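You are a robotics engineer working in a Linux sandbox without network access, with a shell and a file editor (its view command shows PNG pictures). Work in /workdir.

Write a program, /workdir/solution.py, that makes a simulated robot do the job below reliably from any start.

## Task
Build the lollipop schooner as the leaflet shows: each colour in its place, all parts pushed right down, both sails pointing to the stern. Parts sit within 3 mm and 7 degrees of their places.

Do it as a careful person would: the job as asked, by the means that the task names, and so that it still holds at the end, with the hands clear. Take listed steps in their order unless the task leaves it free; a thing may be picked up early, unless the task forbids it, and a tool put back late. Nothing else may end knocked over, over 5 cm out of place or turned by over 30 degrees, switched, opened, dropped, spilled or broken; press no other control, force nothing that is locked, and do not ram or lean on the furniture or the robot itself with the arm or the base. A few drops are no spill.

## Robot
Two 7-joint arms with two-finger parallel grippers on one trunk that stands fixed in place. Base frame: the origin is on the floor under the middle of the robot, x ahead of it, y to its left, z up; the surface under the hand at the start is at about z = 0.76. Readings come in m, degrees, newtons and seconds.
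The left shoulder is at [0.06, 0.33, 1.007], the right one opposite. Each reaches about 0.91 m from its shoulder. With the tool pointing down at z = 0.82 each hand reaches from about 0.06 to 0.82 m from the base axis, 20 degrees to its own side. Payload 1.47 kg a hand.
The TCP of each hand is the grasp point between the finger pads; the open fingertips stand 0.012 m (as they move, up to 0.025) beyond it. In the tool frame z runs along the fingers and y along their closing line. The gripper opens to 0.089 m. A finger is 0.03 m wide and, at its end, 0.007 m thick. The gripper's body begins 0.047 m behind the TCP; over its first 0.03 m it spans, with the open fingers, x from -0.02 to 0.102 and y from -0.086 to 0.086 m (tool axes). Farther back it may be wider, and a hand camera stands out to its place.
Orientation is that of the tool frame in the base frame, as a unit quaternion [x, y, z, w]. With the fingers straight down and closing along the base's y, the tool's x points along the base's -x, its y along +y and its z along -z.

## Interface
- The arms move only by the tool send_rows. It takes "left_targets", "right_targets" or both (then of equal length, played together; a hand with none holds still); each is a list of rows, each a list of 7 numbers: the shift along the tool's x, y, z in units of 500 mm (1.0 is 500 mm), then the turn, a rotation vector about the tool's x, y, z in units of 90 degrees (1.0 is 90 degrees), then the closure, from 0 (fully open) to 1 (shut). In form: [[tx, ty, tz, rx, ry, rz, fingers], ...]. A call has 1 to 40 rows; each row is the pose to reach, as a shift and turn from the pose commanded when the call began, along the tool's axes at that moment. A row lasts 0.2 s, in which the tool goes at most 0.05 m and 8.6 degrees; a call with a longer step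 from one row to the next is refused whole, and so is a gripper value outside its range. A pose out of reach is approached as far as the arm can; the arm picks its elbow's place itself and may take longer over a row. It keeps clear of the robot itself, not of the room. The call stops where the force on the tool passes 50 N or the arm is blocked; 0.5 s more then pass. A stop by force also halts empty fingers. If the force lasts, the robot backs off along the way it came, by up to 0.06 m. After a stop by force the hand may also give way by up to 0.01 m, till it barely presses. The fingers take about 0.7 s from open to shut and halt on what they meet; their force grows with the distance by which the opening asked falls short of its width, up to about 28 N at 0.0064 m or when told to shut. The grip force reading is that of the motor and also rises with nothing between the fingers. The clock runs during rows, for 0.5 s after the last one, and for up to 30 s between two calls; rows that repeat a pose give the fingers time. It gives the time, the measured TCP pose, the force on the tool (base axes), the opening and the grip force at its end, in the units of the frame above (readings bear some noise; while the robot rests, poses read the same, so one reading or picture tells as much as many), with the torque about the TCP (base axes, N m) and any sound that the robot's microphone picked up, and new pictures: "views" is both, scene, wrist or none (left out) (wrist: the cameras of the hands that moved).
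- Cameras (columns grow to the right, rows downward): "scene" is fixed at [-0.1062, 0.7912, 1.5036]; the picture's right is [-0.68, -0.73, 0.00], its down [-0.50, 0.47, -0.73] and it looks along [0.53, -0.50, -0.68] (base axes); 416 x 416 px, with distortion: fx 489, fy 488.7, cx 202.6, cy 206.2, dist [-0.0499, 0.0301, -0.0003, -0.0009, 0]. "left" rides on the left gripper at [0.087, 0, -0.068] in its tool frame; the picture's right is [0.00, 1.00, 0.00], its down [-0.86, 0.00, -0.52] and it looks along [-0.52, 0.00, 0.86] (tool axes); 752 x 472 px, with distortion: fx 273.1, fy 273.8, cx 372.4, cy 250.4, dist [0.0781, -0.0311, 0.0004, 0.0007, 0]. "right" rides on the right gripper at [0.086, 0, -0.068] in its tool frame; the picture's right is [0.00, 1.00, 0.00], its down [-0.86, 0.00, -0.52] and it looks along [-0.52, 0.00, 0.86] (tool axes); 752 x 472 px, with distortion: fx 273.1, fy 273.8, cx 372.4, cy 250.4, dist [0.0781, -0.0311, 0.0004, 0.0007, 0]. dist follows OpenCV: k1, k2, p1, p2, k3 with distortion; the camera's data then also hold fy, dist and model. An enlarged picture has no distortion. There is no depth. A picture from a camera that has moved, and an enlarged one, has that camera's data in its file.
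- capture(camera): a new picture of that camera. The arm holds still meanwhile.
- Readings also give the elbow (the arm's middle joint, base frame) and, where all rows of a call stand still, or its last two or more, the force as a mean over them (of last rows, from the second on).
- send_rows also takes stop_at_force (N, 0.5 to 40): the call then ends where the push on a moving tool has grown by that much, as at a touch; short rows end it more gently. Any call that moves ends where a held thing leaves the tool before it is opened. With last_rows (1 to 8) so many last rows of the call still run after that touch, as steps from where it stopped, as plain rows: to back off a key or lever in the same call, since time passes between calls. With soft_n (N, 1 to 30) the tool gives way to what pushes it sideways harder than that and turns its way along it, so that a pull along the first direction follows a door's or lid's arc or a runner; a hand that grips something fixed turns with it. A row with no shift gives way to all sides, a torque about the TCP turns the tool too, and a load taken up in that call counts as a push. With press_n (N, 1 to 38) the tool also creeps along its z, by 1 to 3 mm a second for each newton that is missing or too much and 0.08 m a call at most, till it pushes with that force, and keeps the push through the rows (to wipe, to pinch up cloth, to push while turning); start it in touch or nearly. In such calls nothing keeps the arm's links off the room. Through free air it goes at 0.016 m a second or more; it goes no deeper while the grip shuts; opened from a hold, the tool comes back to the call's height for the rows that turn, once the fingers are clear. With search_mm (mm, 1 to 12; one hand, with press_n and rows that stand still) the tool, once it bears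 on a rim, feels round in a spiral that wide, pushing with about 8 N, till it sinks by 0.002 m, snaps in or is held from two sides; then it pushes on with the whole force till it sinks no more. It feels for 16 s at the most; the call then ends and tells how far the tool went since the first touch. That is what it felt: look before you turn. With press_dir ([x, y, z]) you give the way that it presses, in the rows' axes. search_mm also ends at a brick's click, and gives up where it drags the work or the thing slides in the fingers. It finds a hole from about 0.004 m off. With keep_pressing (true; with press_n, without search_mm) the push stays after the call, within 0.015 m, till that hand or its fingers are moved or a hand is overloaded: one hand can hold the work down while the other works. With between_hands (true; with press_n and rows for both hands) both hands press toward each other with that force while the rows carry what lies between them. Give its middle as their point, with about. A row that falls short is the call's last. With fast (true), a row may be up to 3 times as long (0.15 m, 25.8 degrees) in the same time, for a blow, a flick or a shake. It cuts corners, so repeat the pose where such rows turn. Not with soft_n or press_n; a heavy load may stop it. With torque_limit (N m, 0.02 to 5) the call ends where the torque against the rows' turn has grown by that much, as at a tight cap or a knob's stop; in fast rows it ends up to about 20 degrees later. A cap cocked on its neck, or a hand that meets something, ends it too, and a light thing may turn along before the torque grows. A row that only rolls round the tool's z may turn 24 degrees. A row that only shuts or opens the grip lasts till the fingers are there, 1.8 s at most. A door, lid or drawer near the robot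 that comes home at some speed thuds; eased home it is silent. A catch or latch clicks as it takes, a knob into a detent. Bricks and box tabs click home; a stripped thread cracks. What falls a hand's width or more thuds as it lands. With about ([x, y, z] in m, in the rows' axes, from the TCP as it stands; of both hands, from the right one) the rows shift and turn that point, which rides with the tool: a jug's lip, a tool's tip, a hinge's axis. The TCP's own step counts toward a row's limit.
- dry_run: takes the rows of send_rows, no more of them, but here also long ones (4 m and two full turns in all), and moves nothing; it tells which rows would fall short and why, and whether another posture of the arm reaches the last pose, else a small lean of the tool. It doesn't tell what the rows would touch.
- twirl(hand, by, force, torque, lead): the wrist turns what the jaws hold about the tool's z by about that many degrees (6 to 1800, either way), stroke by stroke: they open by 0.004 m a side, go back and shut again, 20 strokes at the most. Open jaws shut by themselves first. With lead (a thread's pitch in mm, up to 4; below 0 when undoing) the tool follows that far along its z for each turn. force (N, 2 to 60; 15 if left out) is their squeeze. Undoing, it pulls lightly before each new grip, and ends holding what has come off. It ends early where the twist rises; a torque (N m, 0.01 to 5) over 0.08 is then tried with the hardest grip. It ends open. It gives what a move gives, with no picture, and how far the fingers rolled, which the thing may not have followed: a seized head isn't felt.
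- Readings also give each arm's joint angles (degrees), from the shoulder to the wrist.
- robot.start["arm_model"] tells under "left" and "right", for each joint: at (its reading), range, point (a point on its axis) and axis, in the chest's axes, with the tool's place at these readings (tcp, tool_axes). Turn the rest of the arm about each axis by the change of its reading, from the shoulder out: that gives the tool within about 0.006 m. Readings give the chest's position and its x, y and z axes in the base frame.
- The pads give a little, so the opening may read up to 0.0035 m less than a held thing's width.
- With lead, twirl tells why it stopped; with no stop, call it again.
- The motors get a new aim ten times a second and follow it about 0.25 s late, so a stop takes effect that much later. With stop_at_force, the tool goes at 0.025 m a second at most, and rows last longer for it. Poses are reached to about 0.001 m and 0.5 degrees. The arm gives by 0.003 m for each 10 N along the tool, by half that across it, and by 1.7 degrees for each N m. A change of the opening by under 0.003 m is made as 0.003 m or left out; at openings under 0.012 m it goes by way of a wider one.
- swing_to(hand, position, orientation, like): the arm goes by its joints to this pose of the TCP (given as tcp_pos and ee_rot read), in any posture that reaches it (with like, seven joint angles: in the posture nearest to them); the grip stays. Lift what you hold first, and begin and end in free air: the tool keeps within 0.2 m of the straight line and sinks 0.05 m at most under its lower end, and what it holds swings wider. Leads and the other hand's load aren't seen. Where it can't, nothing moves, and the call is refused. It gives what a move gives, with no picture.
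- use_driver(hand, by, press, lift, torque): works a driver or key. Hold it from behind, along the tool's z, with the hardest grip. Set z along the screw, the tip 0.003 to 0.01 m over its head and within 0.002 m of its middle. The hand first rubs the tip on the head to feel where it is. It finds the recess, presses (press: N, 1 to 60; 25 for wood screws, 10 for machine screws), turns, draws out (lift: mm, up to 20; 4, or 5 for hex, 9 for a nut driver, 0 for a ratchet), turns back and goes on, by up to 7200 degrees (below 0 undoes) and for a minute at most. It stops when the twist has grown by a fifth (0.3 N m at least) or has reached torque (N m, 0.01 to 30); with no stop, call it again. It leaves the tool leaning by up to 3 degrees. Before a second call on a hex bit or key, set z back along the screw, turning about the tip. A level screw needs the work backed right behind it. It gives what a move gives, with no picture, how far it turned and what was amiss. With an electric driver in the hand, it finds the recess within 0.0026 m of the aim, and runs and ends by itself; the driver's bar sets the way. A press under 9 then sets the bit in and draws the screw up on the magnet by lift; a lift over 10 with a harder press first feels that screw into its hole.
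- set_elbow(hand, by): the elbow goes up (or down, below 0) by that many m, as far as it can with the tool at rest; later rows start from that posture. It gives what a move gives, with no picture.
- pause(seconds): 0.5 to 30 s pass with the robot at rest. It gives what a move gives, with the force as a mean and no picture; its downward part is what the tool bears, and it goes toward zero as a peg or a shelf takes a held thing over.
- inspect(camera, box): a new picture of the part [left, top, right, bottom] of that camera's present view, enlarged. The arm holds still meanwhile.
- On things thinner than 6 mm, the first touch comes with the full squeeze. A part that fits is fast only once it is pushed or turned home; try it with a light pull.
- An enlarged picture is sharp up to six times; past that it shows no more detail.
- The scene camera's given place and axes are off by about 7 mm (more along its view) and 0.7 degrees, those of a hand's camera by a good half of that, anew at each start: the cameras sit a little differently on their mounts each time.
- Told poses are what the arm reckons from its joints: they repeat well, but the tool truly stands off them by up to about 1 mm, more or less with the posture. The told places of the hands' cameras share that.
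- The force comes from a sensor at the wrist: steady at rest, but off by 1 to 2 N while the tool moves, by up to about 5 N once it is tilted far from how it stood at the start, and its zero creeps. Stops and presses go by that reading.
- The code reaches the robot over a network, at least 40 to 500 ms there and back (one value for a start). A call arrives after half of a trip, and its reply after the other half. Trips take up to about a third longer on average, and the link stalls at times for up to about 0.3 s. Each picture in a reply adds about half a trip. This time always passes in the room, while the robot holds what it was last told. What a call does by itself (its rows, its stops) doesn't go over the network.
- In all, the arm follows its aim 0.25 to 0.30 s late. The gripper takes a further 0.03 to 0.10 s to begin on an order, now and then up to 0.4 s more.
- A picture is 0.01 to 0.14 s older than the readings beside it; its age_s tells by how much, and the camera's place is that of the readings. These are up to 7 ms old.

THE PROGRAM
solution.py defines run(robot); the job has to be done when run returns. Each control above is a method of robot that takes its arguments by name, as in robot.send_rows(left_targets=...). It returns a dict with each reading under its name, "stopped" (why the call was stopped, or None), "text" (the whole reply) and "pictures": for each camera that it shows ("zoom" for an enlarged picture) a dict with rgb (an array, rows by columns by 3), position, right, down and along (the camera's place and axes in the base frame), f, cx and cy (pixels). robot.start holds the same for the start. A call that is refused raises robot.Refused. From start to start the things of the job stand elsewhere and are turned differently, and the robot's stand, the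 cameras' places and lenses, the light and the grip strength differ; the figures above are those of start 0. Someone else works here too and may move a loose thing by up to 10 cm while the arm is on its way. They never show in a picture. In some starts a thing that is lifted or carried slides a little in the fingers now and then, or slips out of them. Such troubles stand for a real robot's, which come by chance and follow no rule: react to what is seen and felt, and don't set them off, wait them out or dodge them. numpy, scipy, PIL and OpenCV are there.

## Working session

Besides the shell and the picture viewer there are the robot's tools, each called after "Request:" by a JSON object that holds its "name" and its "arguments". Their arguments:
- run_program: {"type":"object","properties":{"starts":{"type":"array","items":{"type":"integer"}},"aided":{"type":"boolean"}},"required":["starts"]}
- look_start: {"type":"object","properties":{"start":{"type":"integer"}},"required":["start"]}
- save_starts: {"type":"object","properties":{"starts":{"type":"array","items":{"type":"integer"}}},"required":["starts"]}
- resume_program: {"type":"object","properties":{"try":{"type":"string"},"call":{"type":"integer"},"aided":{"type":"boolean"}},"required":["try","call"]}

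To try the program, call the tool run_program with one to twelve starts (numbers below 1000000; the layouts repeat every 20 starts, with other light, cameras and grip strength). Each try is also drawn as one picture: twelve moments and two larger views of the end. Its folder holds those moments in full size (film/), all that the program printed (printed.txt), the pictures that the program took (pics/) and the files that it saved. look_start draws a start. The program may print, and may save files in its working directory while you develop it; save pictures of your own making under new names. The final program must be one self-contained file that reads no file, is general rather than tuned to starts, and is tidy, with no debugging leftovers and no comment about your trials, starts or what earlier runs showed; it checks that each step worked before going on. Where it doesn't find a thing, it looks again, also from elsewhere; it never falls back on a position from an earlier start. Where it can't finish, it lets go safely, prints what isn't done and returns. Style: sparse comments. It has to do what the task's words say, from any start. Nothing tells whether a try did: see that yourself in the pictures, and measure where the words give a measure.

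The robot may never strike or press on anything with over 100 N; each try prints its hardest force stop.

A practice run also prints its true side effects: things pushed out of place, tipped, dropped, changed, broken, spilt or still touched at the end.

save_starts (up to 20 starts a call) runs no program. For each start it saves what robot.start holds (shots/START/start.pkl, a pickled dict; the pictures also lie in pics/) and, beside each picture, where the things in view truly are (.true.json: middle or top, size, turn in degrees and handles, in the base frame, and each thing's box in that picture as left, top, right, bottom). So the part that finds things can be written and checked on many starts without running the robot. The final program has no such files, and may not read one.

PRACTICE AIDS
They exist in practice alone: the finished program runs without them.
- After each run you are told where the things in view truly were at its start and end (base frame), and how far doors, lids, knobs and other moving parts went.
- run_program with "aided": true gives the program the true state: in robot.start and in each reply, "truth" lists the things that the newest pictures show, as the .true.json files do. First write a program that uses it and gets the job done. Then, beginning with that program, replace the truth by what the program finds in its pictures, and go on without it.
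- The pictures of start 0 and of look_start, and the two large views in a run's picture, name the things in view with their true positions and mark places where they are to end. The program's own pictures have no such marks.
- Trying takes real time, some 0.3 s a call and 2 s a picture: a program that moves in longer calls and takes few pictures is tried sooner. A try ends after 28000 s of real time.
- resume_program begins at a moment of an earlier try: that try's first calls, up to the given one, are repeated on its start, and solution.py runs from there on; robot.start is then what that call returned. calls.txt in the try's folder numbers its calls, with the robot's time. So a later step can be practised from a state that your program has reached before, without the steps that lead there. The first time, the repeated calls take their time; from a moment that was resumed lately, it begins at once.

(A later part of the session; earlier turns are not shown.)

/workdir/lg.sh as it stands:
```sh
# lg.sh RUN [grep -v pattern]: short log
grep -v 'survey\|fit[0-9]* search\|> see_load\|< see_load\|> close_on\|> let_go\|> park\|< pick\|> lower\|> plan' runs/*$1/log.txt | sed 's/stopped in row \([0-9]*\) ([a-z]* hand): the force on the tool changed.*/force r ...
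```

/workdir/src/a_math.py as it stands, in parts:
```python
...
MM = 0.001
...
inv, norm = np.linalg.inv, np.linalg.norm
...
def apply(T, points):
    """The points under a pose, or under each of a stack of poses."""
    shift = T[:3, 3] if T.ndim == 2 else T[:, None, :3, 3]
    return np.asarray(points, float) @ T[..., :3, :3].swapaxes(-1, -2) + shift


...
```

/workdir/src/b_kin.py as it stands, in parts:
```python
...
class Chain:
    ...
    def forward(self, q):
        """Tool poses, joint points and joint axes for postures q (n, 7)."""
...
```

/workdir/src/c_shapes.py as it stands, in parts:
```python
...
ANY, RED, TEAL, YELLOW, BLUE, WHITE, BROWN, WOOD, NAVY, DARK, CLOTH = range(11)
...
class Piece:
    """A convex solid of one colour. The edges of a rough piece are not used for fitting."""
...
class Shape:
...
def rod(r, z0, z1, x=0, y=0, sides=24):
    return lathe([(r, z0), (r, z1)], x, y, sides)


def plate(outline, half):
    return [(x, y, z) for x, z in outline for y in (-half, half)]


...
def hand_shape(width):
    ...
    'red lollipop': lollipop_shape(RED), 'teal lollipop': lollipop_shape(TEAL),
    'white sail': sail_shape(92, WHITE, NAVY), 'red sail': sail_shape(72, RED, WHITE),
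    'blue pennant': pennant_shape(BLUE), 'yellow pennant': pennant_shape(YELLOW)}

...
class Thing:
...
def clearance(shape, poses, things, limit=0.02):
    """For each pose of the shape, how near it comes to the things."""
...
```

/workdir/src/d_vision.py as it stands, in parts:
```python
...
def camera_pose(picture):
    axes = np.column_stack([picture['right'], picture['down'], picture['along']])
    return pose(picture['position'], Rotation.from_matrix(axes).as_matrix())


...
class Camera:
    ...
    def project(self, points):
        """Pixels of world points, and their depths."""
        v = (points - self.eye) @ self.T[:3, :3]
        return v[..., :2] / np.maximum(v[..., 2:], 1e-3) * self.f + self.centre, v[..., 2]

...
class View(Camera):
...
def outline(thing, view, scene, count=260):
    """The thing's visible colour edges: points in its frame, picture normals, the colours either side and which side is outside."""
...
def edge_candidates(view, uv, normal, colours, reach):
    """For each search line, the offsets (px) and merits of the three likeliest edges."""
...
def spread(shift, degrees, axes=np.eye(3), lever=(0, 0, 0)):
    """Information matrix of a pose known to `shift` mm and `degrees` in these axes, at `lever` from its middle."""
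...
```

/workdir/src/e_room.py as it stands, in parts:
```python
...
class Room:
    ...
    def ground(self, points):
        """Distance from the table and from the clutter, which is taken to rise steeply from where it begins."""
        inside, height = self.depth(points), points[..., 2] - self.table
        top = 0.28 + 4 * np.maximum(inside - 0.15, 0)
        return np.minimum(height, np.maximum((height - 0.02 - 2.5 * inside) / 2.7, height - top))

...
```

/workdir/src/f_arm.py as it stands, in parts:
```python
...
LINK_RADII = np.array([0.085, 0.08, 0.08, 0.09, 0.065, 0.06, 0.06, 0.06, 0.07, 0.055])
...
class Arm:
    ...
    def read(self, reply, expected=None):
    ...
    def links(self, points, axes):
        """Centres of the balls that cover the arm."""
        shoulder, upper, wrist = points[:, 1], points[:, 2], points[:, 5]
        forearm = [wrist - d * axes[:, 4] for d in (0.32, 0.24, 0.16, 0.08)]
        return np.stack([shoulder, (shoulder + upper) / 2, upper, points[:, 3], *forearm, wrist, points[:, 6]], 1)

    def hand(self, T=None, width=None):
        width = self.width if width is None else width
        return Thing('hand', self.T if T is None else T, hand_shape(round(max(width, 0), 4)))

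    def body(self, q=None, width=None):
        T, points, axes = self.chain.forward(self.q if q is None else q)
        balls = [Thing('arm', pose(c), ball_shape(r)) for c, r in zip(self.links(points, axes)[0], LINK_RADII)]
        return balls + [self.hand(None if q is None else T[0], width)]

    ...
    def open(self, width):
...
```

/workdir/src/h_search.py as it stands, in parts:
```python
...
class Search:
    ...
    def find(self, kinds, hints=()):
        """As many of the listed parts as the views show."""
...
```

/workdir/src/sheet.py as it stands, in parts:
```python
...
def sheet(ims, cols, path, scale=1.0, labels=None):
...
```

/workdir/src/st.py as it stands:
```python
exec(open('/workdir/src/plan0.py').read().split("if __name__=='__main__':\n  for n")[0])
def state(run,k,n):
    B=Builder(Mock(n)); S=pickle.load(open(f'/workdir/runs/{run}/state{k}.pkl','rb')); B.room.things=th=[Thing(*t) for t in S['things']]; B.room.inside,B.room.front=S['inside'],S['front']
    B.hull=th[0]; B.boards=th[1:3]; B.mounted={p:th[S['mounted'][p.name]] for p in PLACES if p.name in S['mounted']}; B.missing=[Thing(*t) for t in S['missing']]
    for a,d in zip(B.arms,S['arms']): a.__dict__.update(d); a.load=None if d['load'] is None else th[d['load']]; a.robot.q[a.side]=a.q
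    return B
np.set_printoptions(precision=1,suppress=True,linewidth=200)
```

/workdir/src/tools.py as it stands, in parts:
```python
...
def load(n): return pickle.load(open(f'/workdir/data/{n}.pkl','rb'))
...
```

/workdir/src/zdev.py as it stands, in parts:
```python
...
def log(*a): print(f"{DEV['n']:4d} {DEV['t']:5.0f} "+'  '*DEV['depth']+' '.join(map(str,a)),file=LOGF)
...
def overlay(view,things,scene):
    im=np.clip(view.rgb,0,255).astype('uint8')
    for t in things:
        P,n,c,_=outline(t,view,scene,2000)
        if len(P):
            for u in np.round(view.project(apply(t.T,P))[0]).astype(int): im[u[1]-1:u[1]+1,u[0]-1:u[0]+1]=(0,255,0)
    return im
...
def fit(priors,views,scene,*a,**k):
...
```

```bash
cd /workdir; export OMP_NUM_THREADS=1 OPENBLAS_NUM_THREADS=1; cat >> src/st.py <<'E'
from PIL import Image
def views_at(run,B,t0,t1):
    d=f'/workdir/runs/{run}'; ts=[float(l.split()[1]) for l in open(d+'/calls.txt') if 'inspect' in l or 'capture' in l]
    fs=sorted((f for f in glob.glob(d+'/pics/*.png') if '/000_' not in f),key=lambda f:int(f.split('/')[-1].split('_')[0])); out=[]
    for t,f in zip(ts,fs):
        if t0<=t<=t1:
            p=json.load(open(f[:-3]+'json')); p['rgb']=np.array(Image.open(f).convert('RGB')); out.append((t,f,p))
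    return out
def view(B,p,side):
    a=B.arms[side]; T=camera_pose(p)@inv(a.told_mount); return View(p,T@a.mount,[Thing('hand',T,hand_shape(0.014))],a)
E
cat > /tmp/t.py <<'E'
exec(open('/workdir/src/st.py').read())
B=state('022_start34',637,34)
L=views_at('022_start34',B,1266,1283); print([(t,f[-16:]) for t,f,p in L])
V=[view(B,p,int('right' in f)) for t,f,p in L]
sails=[t for t in B.room.things if 'sail' in t.kind]
def sail(t,hs,z0,top,s0,sp,sw,luff,foot):
    foot,colour,stripe=(92+foot,WHITE,NAVY) if t.kind[0]=='w' else (72+foot,RED,WHITE)
    def strip(a,b):
        rear=np.interp([a,b],[z0,98],[-foot,-top]); return [(-luff,a),(-luff,b),(rear[0],a),(rear[1],b)]
    P=[Piece(rod(9,0,hs),colour),Piece(rod(5.5,-0.04,hs+0.04),ANY),Piece(plate(strip(z0,98)+strip(0,z0),1.5),colour)]
    return Shape(P+[Piece(plate(strip(s0+k*sp,s0+k*sp+sw),1.7),stripe) for k in range(3)],3.5)
fit({t:spread(2,3) for t in sails},V,B.room.things,(4,2.5,1.5))
ims=[]
for v in V:
    ims.append(overlay(v,sails,B.room.things,3,crop=(700,700)))
sheet(ims,2,'/workdir/v/a.jpg',1)
E
python3 /tmp/t.py
```

```text
[(1270.6, 'ics/696_left.png'), (1275.0, 'ics/698_left.png'), (1278.8, 'ics/700_left.png'), (1282.6, 'ics/702_left.png')]
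```

View /workdir/v/a.jpg

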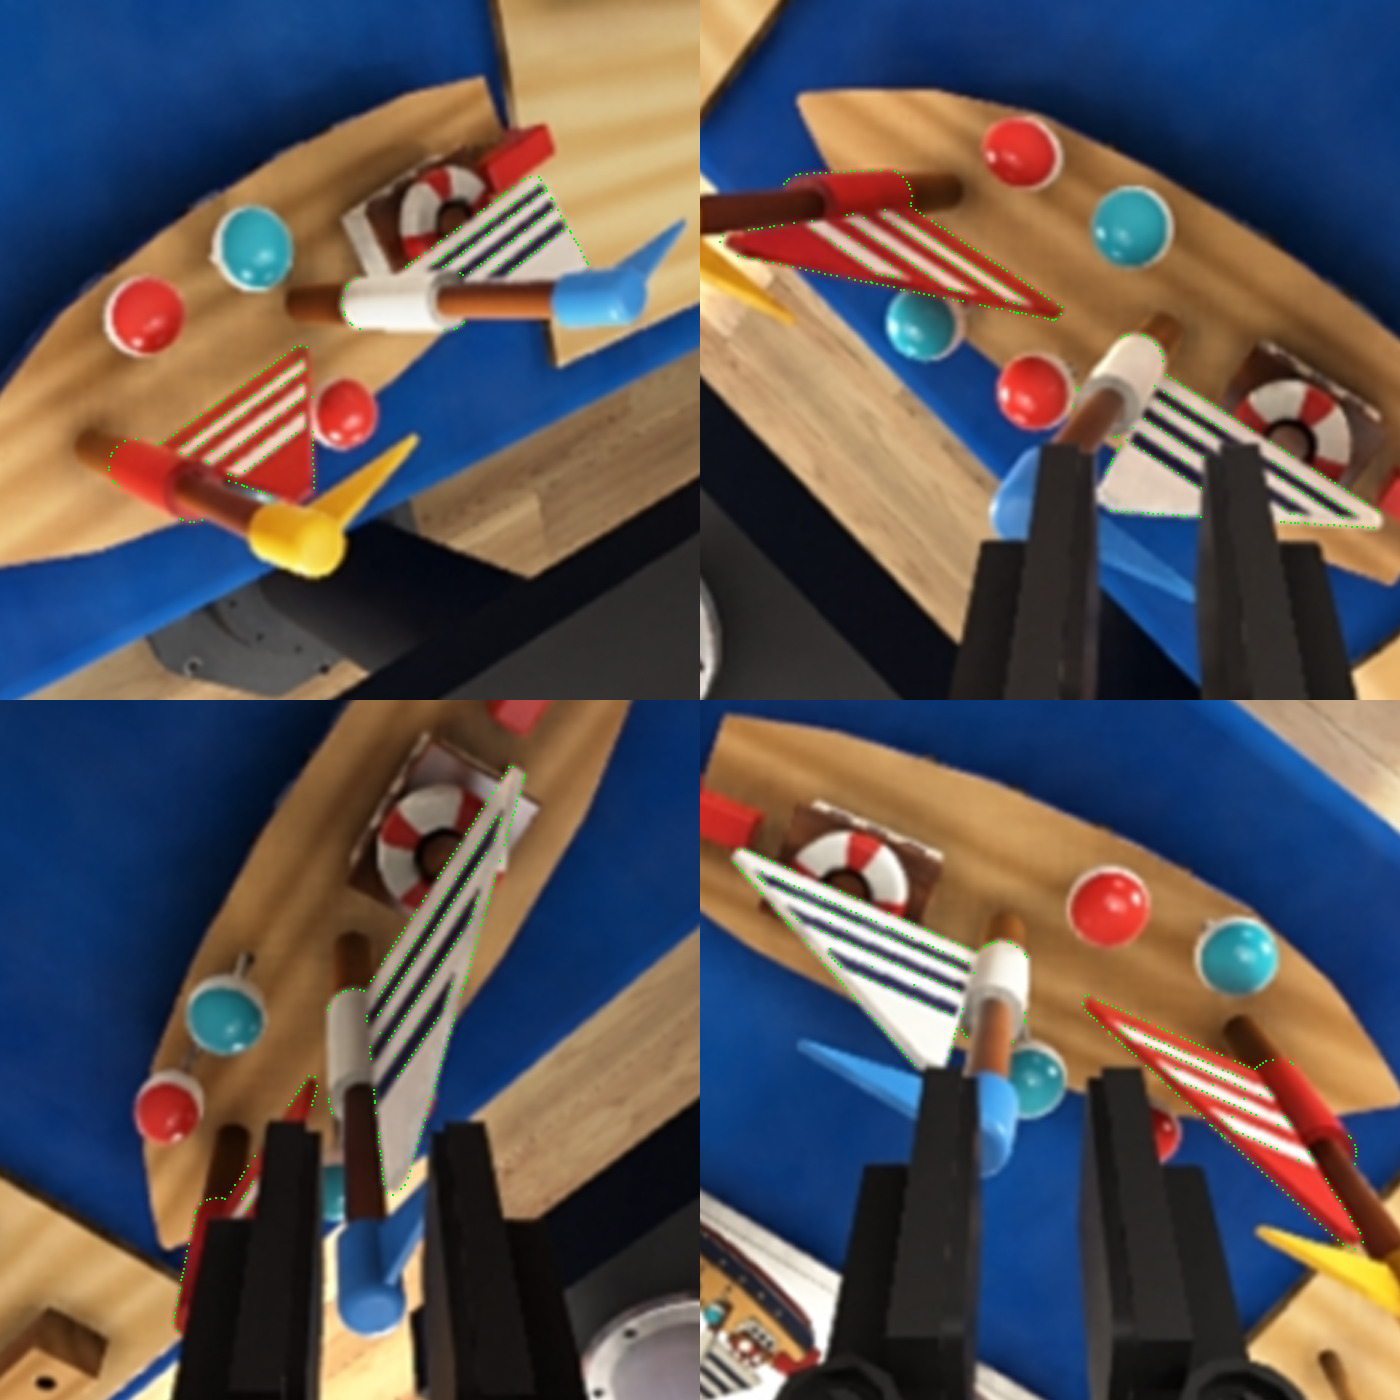

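```bash
cd /workdir; export OMP_NUM_THREADS=1 OPENBLAS_NUM_THREADS=1; cat > /tmp/t.py <<'E'
exec(open('/workdir/src/st.py').read())
sets=[]
for k,t0,t1,kinds in ((481,972,977,['white sail']),(548,1104,1108,['white sail']),(576,1157,1161,['red sail']),(721,1399,1405,['white sail']),(637,1266,1283,['white sail','red sail'])):
    B=state('022_start34',k,34); L=views_at('022_start34',B,t0,t1)
    V=[]
    for t,f,p in L:
        side=int('right' in f) if 'zoom' not in f else int(len(V)>0)
        V.append(view(B,p,side))
    print(k,[(t,f[-12:]) for t,f,p in L])
    sets.append(([t for t in B.room.things if t.kind in kinds],V,B.room.things))
def sail(t,hs,z0,top,s0,sp,sw,luff,foot,zf,zt):
    foot,colour,stripe=(92+foot,WHITE,NAVY) if t.kind[0]=='w' else (72+foot,RED,WHITE)
    def strip(a,b):
        rear=np.interp([a,b],[z0,zt],[-foot,-top]); return [(-luff,a),(-luff,b),(rear[0],a),(rear[1],b)]
    P=[Piece(rod(9,0,hs),colour),Piece(rod(5.5,-0.04,hs+0.04),ANY),Piece(plate(strip(z0,zt)+strip(zf,z0),1.5),colour)]
    return Shape(P+[Piece(plate(strip(s0+k*sp,s0+k*sp+sw),1.7),stripe) for k in range(3)],3.5)
def ev(p,sig=0.3):
    tot=[]
    for ts,W,sc in sets:
        for t in ts: t.shape=sail(t,**p)
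        fit({t:spread(3,3) for t in ts},W,sc,(2,1))
        for v in W:
            for t in ts:
                P,nrm,col,_=outline(t,v,sc,600)
                if len(P)<6: continue
                uv,d=v.project(apply(t.T,P)); k=MM*v.f[0]/np.median(d)
                off,mer=edge_candidates(v,uv,nrm,col,int(max(3,1.5*k)))
                tot.append((mer/(mer.max(1,keepdims=True)+0.05)/(1+(off/k/sig)**2)).max(1))
    return np.concatenate(tot).mean()
p=dict(hs=48,z0=7,top=13,s0=17.5,sp=20,sw=9.5,luff=8.5,foot=0,zf=1,zt=98); step=dict(hs=2,z0=2,top=1.5,zf=2,zt=2,sp=0.5)
ev(p); best=ev(p); print(best)
for r in range(2):
    for k in p:
        for sgn in (1,-1):
            mv=False
            while True:
                q=dict(p); q[k]=round(p[k]+sgn*step.get(k,1)/2**r,3); s=ev(q)
                if s>best+0.0015: best,p,mv=s,q,True
                else: break
            if mv: break
    print(round(best,3),p,flush=True)
ev(p); ims=[]
for ts,W,sc in sets[:4]:
    print(ts[0].T[2,3]*1e3)
    ims.append(overlay(W[-1],ts,sc,1.6,crop=(700,700)))
sheet(ims,2,'/workdir/v/a.jpg',1)
E
time python3 /tmp/t.py
```

```text
481 [(976.6, '530_zoom.png'), (977.0, '531_zoom.png')]
548 [(1107.3, '599_zoom.png'), (1107.6, '600_zoom.png')]
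576 [(1160.4, '628_zoom.png'), (1160.8, '629_zoom.png')]
721 [(1400.0, '777_zoom.png'), (1400.4, '778_zoom.png'), (1403.9, '780_zoom.png'), (1404.3, '781_zoom.png')]
637 [(1270.6, '696_left.png'), (1275.0, '698_left.png'), (1278.8, '700_left.png'), (1282.6, '702_left.png')]
0.609202315286711
0.643 {'hs': 50.0, 'z0': 7, 'top': 14.5, 's0': 17.5, 'sp': 20, 'sw': 9.5, 'luff': 9.5, 'foot': 0, 'zf': 1, 'zt': 98}
0.654 {'hs': 50.0, 'z0': 6.0, 'top': 14.5, 's0': 17.5, 'sp': 20, 'sw': 9.5, 'luff': 9.5, 'foot': 0, 'zf': 1, 'zt': 98}
993.3871459719632
858.3886562883308
857.4870534930943
857.0064157495448
real	0m28.632s
user	0m28.483s
sys	0m0.166s
```

View /workdir/v/a.jpg

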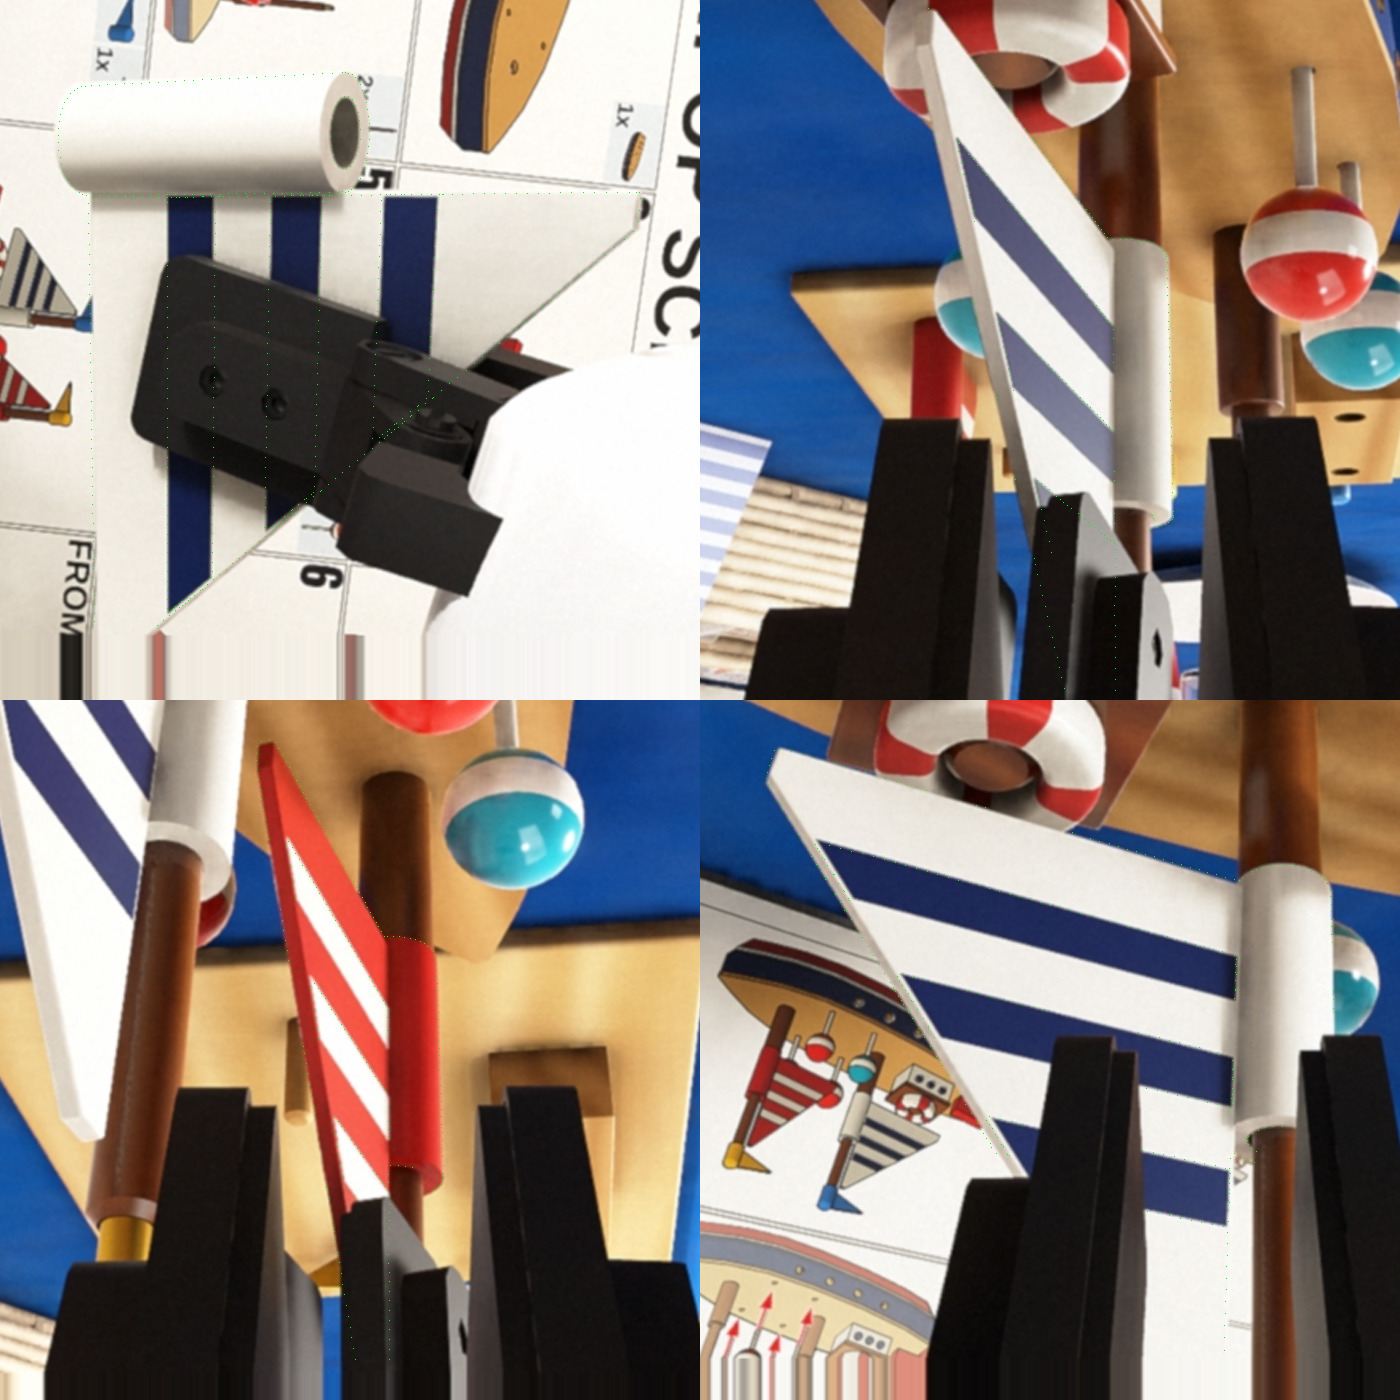

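```bash
cd /workdir; export OMP_NUM_THREADS=1 OPENBLAS_NUM_THREADS=1; cat > /tmp/t.py <<'E'
exec(open('/workdir/src/st.py').read())
for k,kind,e in ((548,'white sail',2.4),(576,'red sail',2.7),(607,'blue pennant',1.1),(637,'yellow pennant',0.5)):
    B=state('022_start34',k,34); t=B.room.find(kind)[0]; print(kind,(t.T[2,3]-0.81)*1e3-e)
E
python3 /tmp/t.py; grep -h 'verify cabin\|verify lifebuoy\|verify rudder\|verify hull' runs/02[0-2]*/log.txt | head -40 | cut -c1-150;  grep -h -A8 '> verify.* cabin\|> verify.*rudder\|> verify.*lifeb' runs/02[0-2]*/log.txt | grep '< verify'
```

```text
white sail 46.132624727362085
red sail 45.55182464988309
blue pennant 150.0972362962517
yellow pennant 149.9682537561681
  80   148   fit9 verify rudder sup 0.74/365 moved[0.2 0.3 0.6] 1.0deg sw-0.22 err[ 0.1 -0.3  0.9] tilt 1/0
  80   148   fit9 verify hull sup 0.85/165 moved[-0.1  0.2  0.4] 0.0deg sw0.22 err[-0.4  0.8  0.9] tilt 0/0
 107   193   fit14 verify cabin sup 0.80/325 moved[-0.5 -2.   0.1] 0.4deg sw-0.36 err[ 0.6 -0.6  1.6] tilt 0/0
 107   193   fit14 verify hull sup 0.86/368 moved[-0.2 -0.2  0.9] 0.2deg sw0.04 err[-0.1  0.3  1.4] tilt 0/0
 146   294   fit27 verify cabin sup 0.82/329 moved[-0.2  3.9  0.4] 0.2deg sw-0.30 err[ 0.8 -0.2  1. ] tilt 0/0
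 146   294   fit27 verify hull sup 0.83/386 moved[-0.1  1.9  0.2] 0.1deg sw0.04 err[ 0.4 -0.2  0.7] tilt 0/0
 176   345   fit31 verify lifebuoy sup 0.79/520 moved[0.3 1.4 0.1] 0.2deg sw0.13 err[ 0.1 -0.9  0.2] tilt 0/0
 176   345   fit31 verify hull sup 0.85/224 moved[-0.1  0.3 -0. ] 0.0deg sw0.05 err[-0.7 -0.1  0.5] tilt 0/0
 203   394   fit35 verify hull sup 0.85/505 moved[ 0.1 -0.   0.7] 0.1deg sw0.30 err[-0.7  0.2  1.2] tilt 0/0
 226   432   fit39 verify hull sup 0.83/381 moved[-0.4  0.   0.5] 0.1deg sw0.10 err[-0.   0.7  1. ] tilt 0/0
 329   669   fit58 verify hull sup 0.76/245 moved[-0.1 -0.1  0.7] 0.1deg sw-0.02 err[ 0.4 -0.4  1.2] tilt 0/0
 357   724   fit62 verify hull sup 0.80/319 moved[-0.5 -0.5  1. ] 0.1deg sw0.10 err[-1.6  0.8  1.5] tilt 0/0
 382   768   fit66 verify hull sup 0.75/305 moved[ 0.7 -1.5  0.4] 0.3deg sw0.18 err[ 2.3 -0.9  0.9] tilt 0/0
 457   931   fit74 verify hull sup 0.79/283 moved[0.1 0.1 1. ] 0.1deg sw0.56 err[0.6 1.8 1.5] tilt 0/0
 653  1294     fit112 verify hull sup 0.71/171 moved[ 0.4 -0.3  0.4] 0.1deg sw-0.08 err[-0.  -0.5  0.9] tilt 0/0
 657  1301     fit113 verify hull sup 0.67/318 moved[0.8 1.1 1.2] 0.2deg sw0.44 err[0.7 0.7 1.7] tilt 0/0
 708  1381     fit131 verify hull sup 0.71/253 moved[0.5 0.9 0.9] 0.1deg sw0.46 err[0.2 0.6 1.4] tilt 0/0
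 712  1388     fit132 verify hull sup 0.70/344 moved[ 0.2 -0.2  0.9] 0.1deg sw0.68 err[0.4 0.4 1.4] tilt 0/0
 774  1486     fit152 verify hull sup 0.68/339 moved[0.8 0.9 1. ] 0.2deg sw0.59 err[0.4 0.6 1.5] tilt 0/0
  80   148 < verify None high 0.7 aside [-0.3  0. ] 1.0deg cpu 0
 107   193 < verify None high 0.4 aside [-1.9  0.3] 0.4deg cpu 1
 146   294 < verify None high 0.5 aside [ 2.  -0.4] 0.2deg cpu 1
 176   345 < verify None high 0.2 aside [-1.   0.7] 0.3deg cpu 1
```

```bash
cd /workdir; bash lg.sh 022_start34 | sed -n '8,100p' | cut -c1-140
```

```text
 47 85 fit7 see_load rudder sup 0.79/337 moved[1.2 0.3 0.7] 0.5deg sw-0.38 err[ 1.4 -0.4 1.1] tilt 0/0
 47 85 fit7 see_load hull sup 0.80/232 moved[1.4 0.4 1. ] 0.2deg sw0.18 err[ 0.8 -0.4 1.5] tilt 0/0
 48 88 STOP send_rows force row 5
 48 88 < lower False left [-0.6 -0.6 17.8] F[ 0.2 -0.9 0.4] w38.0
 50 89 fit8 see_load rudder sup 0.83/185 moved[-2.8 -0.9 -1.8] 1.3deg sw-0.04 err[-0.7 -0.7 -0.4] tilt 1/1
 50 89 fit8 see_load hull sup 0.84/113 moved[1. 0.1 1.8] 0.1deg sw-0.05 err[ 1.9 -0.2 2.3] tilt 0/0
 53 100 fit9 see_load rudder sup 0.77/355 moved[2.7 0.9 1.6] 1.1deg sw-0.37 err[ 1.7 -0.5 0.5] tilt 1/1
 53 100 fit9 see_load hull sup 0.77/227 moved[-1.3 0.3 0.6] 0.2deg sw0.45 err[0.6 0.1 1.1] tilt 0/0
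 55 102 fit10 see_load rudder sup 0.82/190 moved[-2.7 -0.9 -1.7] 1.1deg sw-0.01 err[-1.2 -0.8 -0.4] tilt 1/0
 55 102 fit10 see_load hull sup 0.83/120 moved[ 0.8 -0.1 1.7] 0.1deg sw0.06 err[ 1.4 -0. 2.2] tilt 0/0
 58 114 fit11 see_load rudder sup 0.77/349 moved[2.7 0.8 1.6] 1.1deg sw-0.37 err[ 1.2 -0.1 0.6] tilt 1/1
 58 114 fit11 see_load hull sup 0.77/225 moved[-0.7 -0.2 0.7] 0.2deg sw0.39 err[ 0.7 -0.2 1.2] tilt 0/0
 60 117 fit12 see_load rudder sup 0.82/188 moved[-2.7 -0.8 -1.6] 1.0deg sw-0.02 err[-1.4 -1.7 -0.2] tilt 1/0
 60 117 fit12 see_load hull sup 0.84/120 moved[0.6 0. 1.7] 0.1deg sw-0.01 err[ 1.4 -0.2 2.2] tilt 0/0
 63 129 fit13 see_load rudder sup 0.77/348 moved[2.9 0.9 1.7] 1.1deg sw-0.38 err[2.2 0.3 1. ] tilt 1/1
 63 129 fit13 see_load hull sup 0.80/233 moved[-0.3 0.1 0.9] 0.2deg sw0.21 err[ 1.1 -0.1 1.4] tilt 0/0
 65 132 fit14 see_load rudder sup 0.83/189 moved[-2.9 -0.9 -1.7] 1.1deg sw-0.01 err[-1.3 -1. -0.3] tilt 1/0
 65 132 fit14 see_load hull sup 0.84/116 moved[0.6 0.2 1.7] 0.1deg sw-0.02 err[1.8 0. 2.2] tilt 0/0
 68 143 fit15 see_load rudder sup 0.77/347 moved[2.8 0.9 1.7] 1.1deg sw-0.37 err[ 2.2 -0.6 1. ] tilt 1/1
 68 143 fit15 see_load hull sup 0.79/233 moved[-0.7 -0.3 0.8] 0.2deg sw0.33 err[ 1.1 -0.2 1.3] tilt 0/0
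 70 145 fit16 see_load rudder sup 0.82/190 moved[-2.8 -0.9 -1.7] 1.1deg sw-0.01 err[-0.9 -1.8 -1. ] tilt 1/0
 70 145 fit16 see_load hull sup 0.83/117 moved[ 0.5 -0.1 1.6] 0.2deg sw0.02 err[ 1.7 -0.3 2.1] tilt 0/0
 73 157 fit17 see_load rudder sup 0.77/353 moved[2.9 0.9 1.7] 1.1deg sw-0.39 err[2. 0. 1.1] tilt 1/1
 73 157 fit17 see_load hull sup 0.79/235 moved[-0.6 0.1 0.9] 0.2deg sw0.20 err[ 1.2 -0.2 1.4] tilt 0/0
 74 160 TROUBLE the rudder does not go on
 74 160 > recover 
 76 164 > set_down right
 77 167 STOP send_rows force row 7
 79 170 > locate rudder
 79 170 > look_over [455.6 109.3 785. ] 0.125 0
 90 190 fit18 look_over hull sup 0.79/1015 moved[-2.1 0.5 0.6] 0.1deg sw0.07 err[-0.9 0.2 1.1] tilt 0/0
 90 190 fit19 look_over lollipop board sup 0.85/954 moved[-0.3 0.7 0.6] 0.1deg sw-0.35 err[-0.3 -0.1 1.2] tilt 0/0
 90 190 fit20 look_over red lollipop sup 0.81/349 moved[-0.9 0.9 1.6] 0.6deg sw0.15 err[-0.1 0.5 1.3] tilt 90/90
 90 190 > adjust rudder rudder
 95 202 fit22 look_again rudder sup 0.81/136 moved[ 0.9 0.8 -0.3] 3.0deg sw-0.07 err[ 0.5 1. -0.3] tilt 10/8
 97 208 < close_on True width 14.0
 98 210 STOP send_rows force row 6
 98 210 < lower True left [ 0.3 -0.9 -0.2] F[ 0.4 -0.7 0.6] w14.0
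 99 213 FIRM [ 0.7 0.1 -1. ] [-5.8 -8.4 20.1]
 100 214 PULL [ 0.8 0.2 -1. ] [-3.8 -5.9 14.6]
 103 219 > verify right rudder
 107 230 REFUSED swing_to it found no way there; nothing moved
 108 230 REFUSED swing_to it found no way there; nothing moved
 110 231 REFUSED swing_to it found no way there; nothing moved
 111 231 REFUSED swing_to it found no way there; nothing moved
 111 231 TROUBLE the left arm found no way
 111 231 < plan 0.357 right cost 0.4 w42 tilts [1, 0] at[-4. 0. 37.5] 
 111 231 > pick cabin right cost 0.4 w42 tilts [1, 0] at[-4. 0. 37.5]
 118 246 fit23 look_again cabin sup 0.72/188 moved[ 0.4 -0.9 -0.3] 1.6deg sw-0.26 err[ 1. -1.4 0.9] tilt 1/0
 120 252 < close_on True width 42.1
 124 261 > insert right cabin 
 130 269 fit24 see_load cabin sup 0.79/297 moved[ 0.6 -0.5 -0.3] 0.6deg sw-0.15 err[ 1.2 -0.5 0.1] tilt 1/0
 130 269 fit24 see_load hull sup 0.87/286 moved[ 1.2 -1.2 0.2] 0.2deg sw0.01 err[ 0.3 -0.9 0.7] tilt 0/0
 133 272 fit25 see_load cabin sup 0.77/309 moved[-0.1 -0.2 -0.2] 0.2deg sw-0.11 err[ 0.7 0.1 -0.5] tilt 0/0
 133 272 fit25 see_load hull sup 0.86/290 moved[ 0.2 -0.8 0.1] 0.1deg sw-0.05 err[ 0.4 -1.7 0.6] tilt 0/0
 134 275 STOP send_rows force row 5
 134 275 < lower False left [-0.3 -0.3 8.5] F[0. 0.4 0.8] w41.6
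 137 276 fit26 see_load cabin sup 0.77/306 moved[ 0. -0.1 -0.1] 0.1deg sw-0.09 err[ 0.9 -0.1 -0.5] tilt 0/0
 137 276 fit26 see_load hull sup 0.84/293 moved[ 0.1 -0.3 0.2] 0.1deg sw-0.05 err[ 0.5 -2. 0.7] tilt 0/0
 138 280 STOP send_rows force row 5
 139 284 STOP send_rows stopped in row 3 (right hand): it sank and bears again, or is held from two sides
 139 284 < lower True left [-0.8 2.2 -0.9] F[0.1 0.5 0.3] w41.6
 140 287 FIRM [0.5 0.5 0. ] [-7.3 -9.6 20.9]
 141 288 PULL [0.6 0.8 0. ] [-5.5 -7.2 15.3]
 142 290 < insert True 
 144 294 > verify right cabin
 146 294 fit27 verify cabin sup 0.82/329 moved[-0.2 3.9 0.4] 0.2deg sw-0.30 err[ 0.8 -0.2 1. ] tilt 0/0
 146 294 fit27 verify hull sup 0.83/386 moved[-0.1 1.9 0.2] 0.1deg sw0.04 err[ 0.4 -0.2 0.7] tilt 0/0
 146 294 < verify None high 0.5 aside [ 2. -0.4] 0.2deg
 146 294 < plan 3.39 right cost 3.4 w40 tilts [0, 0] at[ 0. 0. 24.7] 
 146 294 > pick lifebuoy right cost 3.4 w40 tilts [0, 0] at[ 0. 0. 24.7]
 150 303 REFUSED swing_to it found no way there; nothing moved
 151 303 REFUSED swing_to it found no way there; nothing moved
 152 303 REFUSED swing_to it found no way there; nothing moved
 153 303 REFUSED swing_to it found no way there; nothing moved
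 153 303 TROUBLE the right arm found no way
 153 303 < plan 3.39 right cost 3.4 w40 tilts [0, 0] at[ 0. 0. 24.7] 
 153 303 > pick lifebuoy right cost 3.4 w40 tilts [0, 0] at[ 0. 0. 24.7]
 157 313 fit28 look_again lifebuoy sup 0.75/260 moved[-0.7 0. -0. ] 0.7deg sw0.03 err[-0.3 -0.3 0.4] tilt 0/0
 159 318 < close_on True width 38.0
 162 327 > insert right lifebuoy 
 165 330 fit29 see_load lifebuoy sup 0.76/516 moved[-0.2 0.5 -0.3] 0.4deg sw0.14 err[ 0. -1. 0.3] tilt 0/0
 165 330 fit29 see_load hull sup 0.85/245 moved[-0.9 -0.2 -0.3] 0.1deg sw0.00 err[-0.5 -0.4 0.2] tilt 0/0
 168 333 fit30 see_load lifebuoy sup 0.77/520 moved[-0. 0. -0.] 0.1deg sw0.17 err[-0.1 -0.9 -0.4] tilt 0/0
 168 333 fit30 see_load hull sup 0.85/237 moved[-0.1 -0. -0. ] 0.1deg sw-0.00 err[-0.5 -0.4 0.5] tilt 0/0
 169 336 STOP send_rows force row 6
 169 336 < lower True left [-0.5 0.8 -0.2] F[0.2 0.6 0.9] w38.0
 170 338 FIRM [ 0.5 1.2 -0.4] [-3.9 -6.6 19.6]
 171 340 PULL [ 0.5 1.3 -0.4] [-2.8 -3.7 14.1]
 172 341 < insert True 
 174 345 > verify right lifebuoy
 176 345 fit31 verify lifebuoy sup 0.79/520 moved[0.3 1.4 0.1] 0.2deg sw0.13 err[ 0.1 -0.9 0.2] tilt 0/0
 176 345 fit31 verify hull sup 0.85/224 moved[-0.1 0.3 -0. ] 0.0deg sw0.05 err[-0.7 -0.1 0.5] tilt 0/0
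```

```bash
cd /workdir; export OMP_NUM_THREADS=1 OPENBLAS_NUM_THREADS=1; grep -B0 'TROUBLE.*found no way' runs/022_start3*/log.txt | awk '{print $1,$2,$3,$6}' | tr '\n' ';' | cut -c1-900; cat > /tmp/t.py <<'E'
exec(open('/workdir/src/st.py').read())
import re
for run,n in (('022_start34',34),('022_start32',32)):
  for l in [l for l in open(f'runs/{run}/log.txt') if 'TROUBLE' in l and 'found no way' in l][:7]:
    k=int(l.split()[0]); B=state(run,k,n); a=B.arms['right' in l]; o=a.other
    if k==int(l.split()[0]) and n==32 and k>135: continue
    T,P,A=a.chain.forward(a.q); 
    c=a.links(P,A)[0]; co=o.links(*o.chain.forward(o.q)[1:])[0]
    D=norm(c[:,None]-co[None],axis=2)-LINK_RADII[:,None]-LINK_RADII
    print(n,k,a.side,'load' if a.load else '','q',np.degrees(a.q).round(),'tcp',a.T[:3,3]*1e3,'z',a.T[:3,2],'x',a.T[:3,0])
    print('     links',round(D.min()*1e3),np.unravel_index(D.argmin(),D.shape),'hand-other',(clearance(a.hand().shape,a.T[None],o.body(),0.2)*1e3).round(),'otherhand-me',(clearance(o.hand().shape,o.T[None],a.body(),0.2)*1e3).round(),'elbow',P[0,3]*1e3,'wrist',P[0,5]*1e3,'ground',(B.room.ground(c)-LINK_RADII).min().round(3))
print(np.degrees(a.chain.lo),np.degrees(a.chain.hi))
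E
python3 /tmp/t.py
```

```text
runs/022_start32/log.txt: 116 207 left;--   ;runs/022_start32/log.txt: 120 207 left;--   ;runs/022_start32/log.txt: 124 207 left;--   ;runs/022_start32/log.txt: 128 207 left;--   ;runs/022_start32/log.txt: 132 207 left;--   ;runs/022_start32/log.txt: 136 207 left;--   ;runs/022_start32/log.txt: 140 207 left;--   ;runs/022_start32/log.txt: 144 207 left;--   ;runs/022_start32/log.txt: 148 207 left;--   ;runs/022_start32/log.txt: 152 207 left;--   ;runs/022_start32/log.txt: 156 207 left;--   ;runs/022_start32/log.txt: 160 207 left;--   ;runs/022_start32/log.txt: 164 207 left;--   ;runs/022_start32/log.txt: 168 207 left;--   ;runs/022_start32/log.txt: 172 207 left;--   ;runs/022_start32/log.txt: 176 207 left;--   ;runs/022_start32/log.txt: 180 207 left;--   ;runs/022_start32/log.txt: 184 207 left;--   ;runs/022_start32/log.txt: 188 207 left;--   ;runs/022_start32/log.txt: 192 207 left;--   ;
34 111 left  q [ 46.  47.  -3.  39. -26. 123.   2.] tcp [ 518.1   38.4 1046.3] z [-0.1  0.6 -0.8] x [ 0.8 -0.4 -0.4]
     links 30 (np.int64(3), np.int64(8)) hand-other [21.] otherhand-me [28.] elbow [ 235.9  151.6 1167.6] wrist [ 475.2  -84.4 1269.6] ground 0.162
34 153 right  q [ 56.  34.   3.  75.   6.  72. -48.] tcp [366.7 219.4 933.7] z [-0.1  0.1 -1. ] x [-0.2  1.   0.1]
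     links 29 (np.int64(8), np.int64(3)) hand-other [73.] otherhand-me [96.] elbow [ 174.6 -155.5 1219.2] wrist [ 356.1  142.5 1179.3] ground 0.162
34 337 left  q [ -4.  -0.   7.  90. -10. 111.  -2.] tcp [ 435.4  359.8 1125.8] z [-0.4  0.2 -0.9] x [ 0.9 -0.  -0.4]
     links 44 (np.int64(0), np.int64(8)) hand-other [129.] otherhand-me [13.] elbow [ 109.8  327.8 1300.4] wrist [ 451.8  313.9 1379.1] ground 0.162
34 691 right  q [  59.  -12.    6.   98.  -16.   85. -122.] tcp [ 302.1   38.9 1182. ] z [ 0.3  0.  -0.9] x [-0.9 -0.1 -0.3]
     links 96 (np.int64(9), np.int64(8)) hand-other [28.] otherhand-me [99.] elbow [  49.5 -337.  1304.4] wrist [ 192.   -32.1 1404.6] ground 0.162
34 755 right  q [ 24.  11.  30.  74.  16. 131.  78.] tcp [ 231.8  -17.3 1172.6] z [-0.6 -0.3 -0.8] x [ 0.8 -0.4 -0.5]
     links 35 (np.int64(9), np.int64(8)) hand-other [27.] otherhand-me [66.] elbow [ 141.6 -265.1 1285.8] wrist [ 347.3   -5.8 1403.2] ground 0.162
34 2439 right  q [  77.   -8.   -8.   87.   -8.   85. -113.] tcp [ 261.9  101.4 1233.9] z [ 0.2  0.2 -1. ] x [-1.  -0.  -0.2]
     links 76 (np.int64(9), np.int64(8)) hand-other [41.] otherhand-me [109.] elbow [  69.3 -321.1 1304.4] wrist [ 183.8  -21.3 1447. ] ground 0.162
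32 116 left  q [53. 48. -8. 48.  8. 87. 43.] tcp [ 493.7 -175.6  957.6] z [-0.  0. -1.] x [ 1.  -0.1 -0.1]
     links 28 (np.int64(8), np.int64(7)) hand-other [89.] otherhand-me [78.] elbow [ 219.1  134.4 1164.9] wrist [ 453.7 -123.5 1207.2] ground 0.07
32 120 left  q [53. 48. -8. 48.  8. 87. 43.] tcp [ 493.7 -175.6  957.6] z [-0.  0. -1.] x [ 1.  -0.1 -0.1]
     links 28 (np.int64(8), np.int64(7)) hand-other [89.] otherhand-me [78.] elbow [ 219.1  134.4 1164.9] wrist [ 453.7 -123.5 1207.2] ground 0.07
32 124 left  q [53. 48. -8. 48.  8. 87. 43.] tcp [ 493.7 -175.6  957.6] z [-0.  0. -1.] x [ 1.  -0.1 -0.1]
     links 28 (np.int64(8), np.int64(7)) hand-other [89.] otherhand-me [78.] elbow [ 219.1  134.4 1164.9] wrist [ 453.7 -123.5 1207.2] ground 0.07
32 128 left  q [53. 48. -8. 48.  8. 87. 43.] tcp [ 493.7 -175.6  957.6] z [-0.  0. -1.] x [ 1.  -0.1 -0.1]
     links 28 (np.int64(8), np.int64(7)) hand-other [89.] otherhand-me [78.] elbow [ 219.1  134.4 1164.9] wrist [ 453.7 -123.5 1207.2] ground 0.07
32 132 left  q [53. 48. -8. 48.  8. 87. 43.] tcp [ 493.7 -175.6  957.6] z [-0.  0. -1.] x [ 1.  -0.1 -0.1]
     links 28 (np.int64(8), np.int64(7)) hand-other [89.] otherhand-me [78.] elbow [ 219.1  134.4 1164.9] wrist [ 453.7 -123.5 1207.2] ground 0.07
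[-175. -116. -175.   -3. -175.  -95. -175.] [175. 118. 175. 181. 175. 178. 175.]
```

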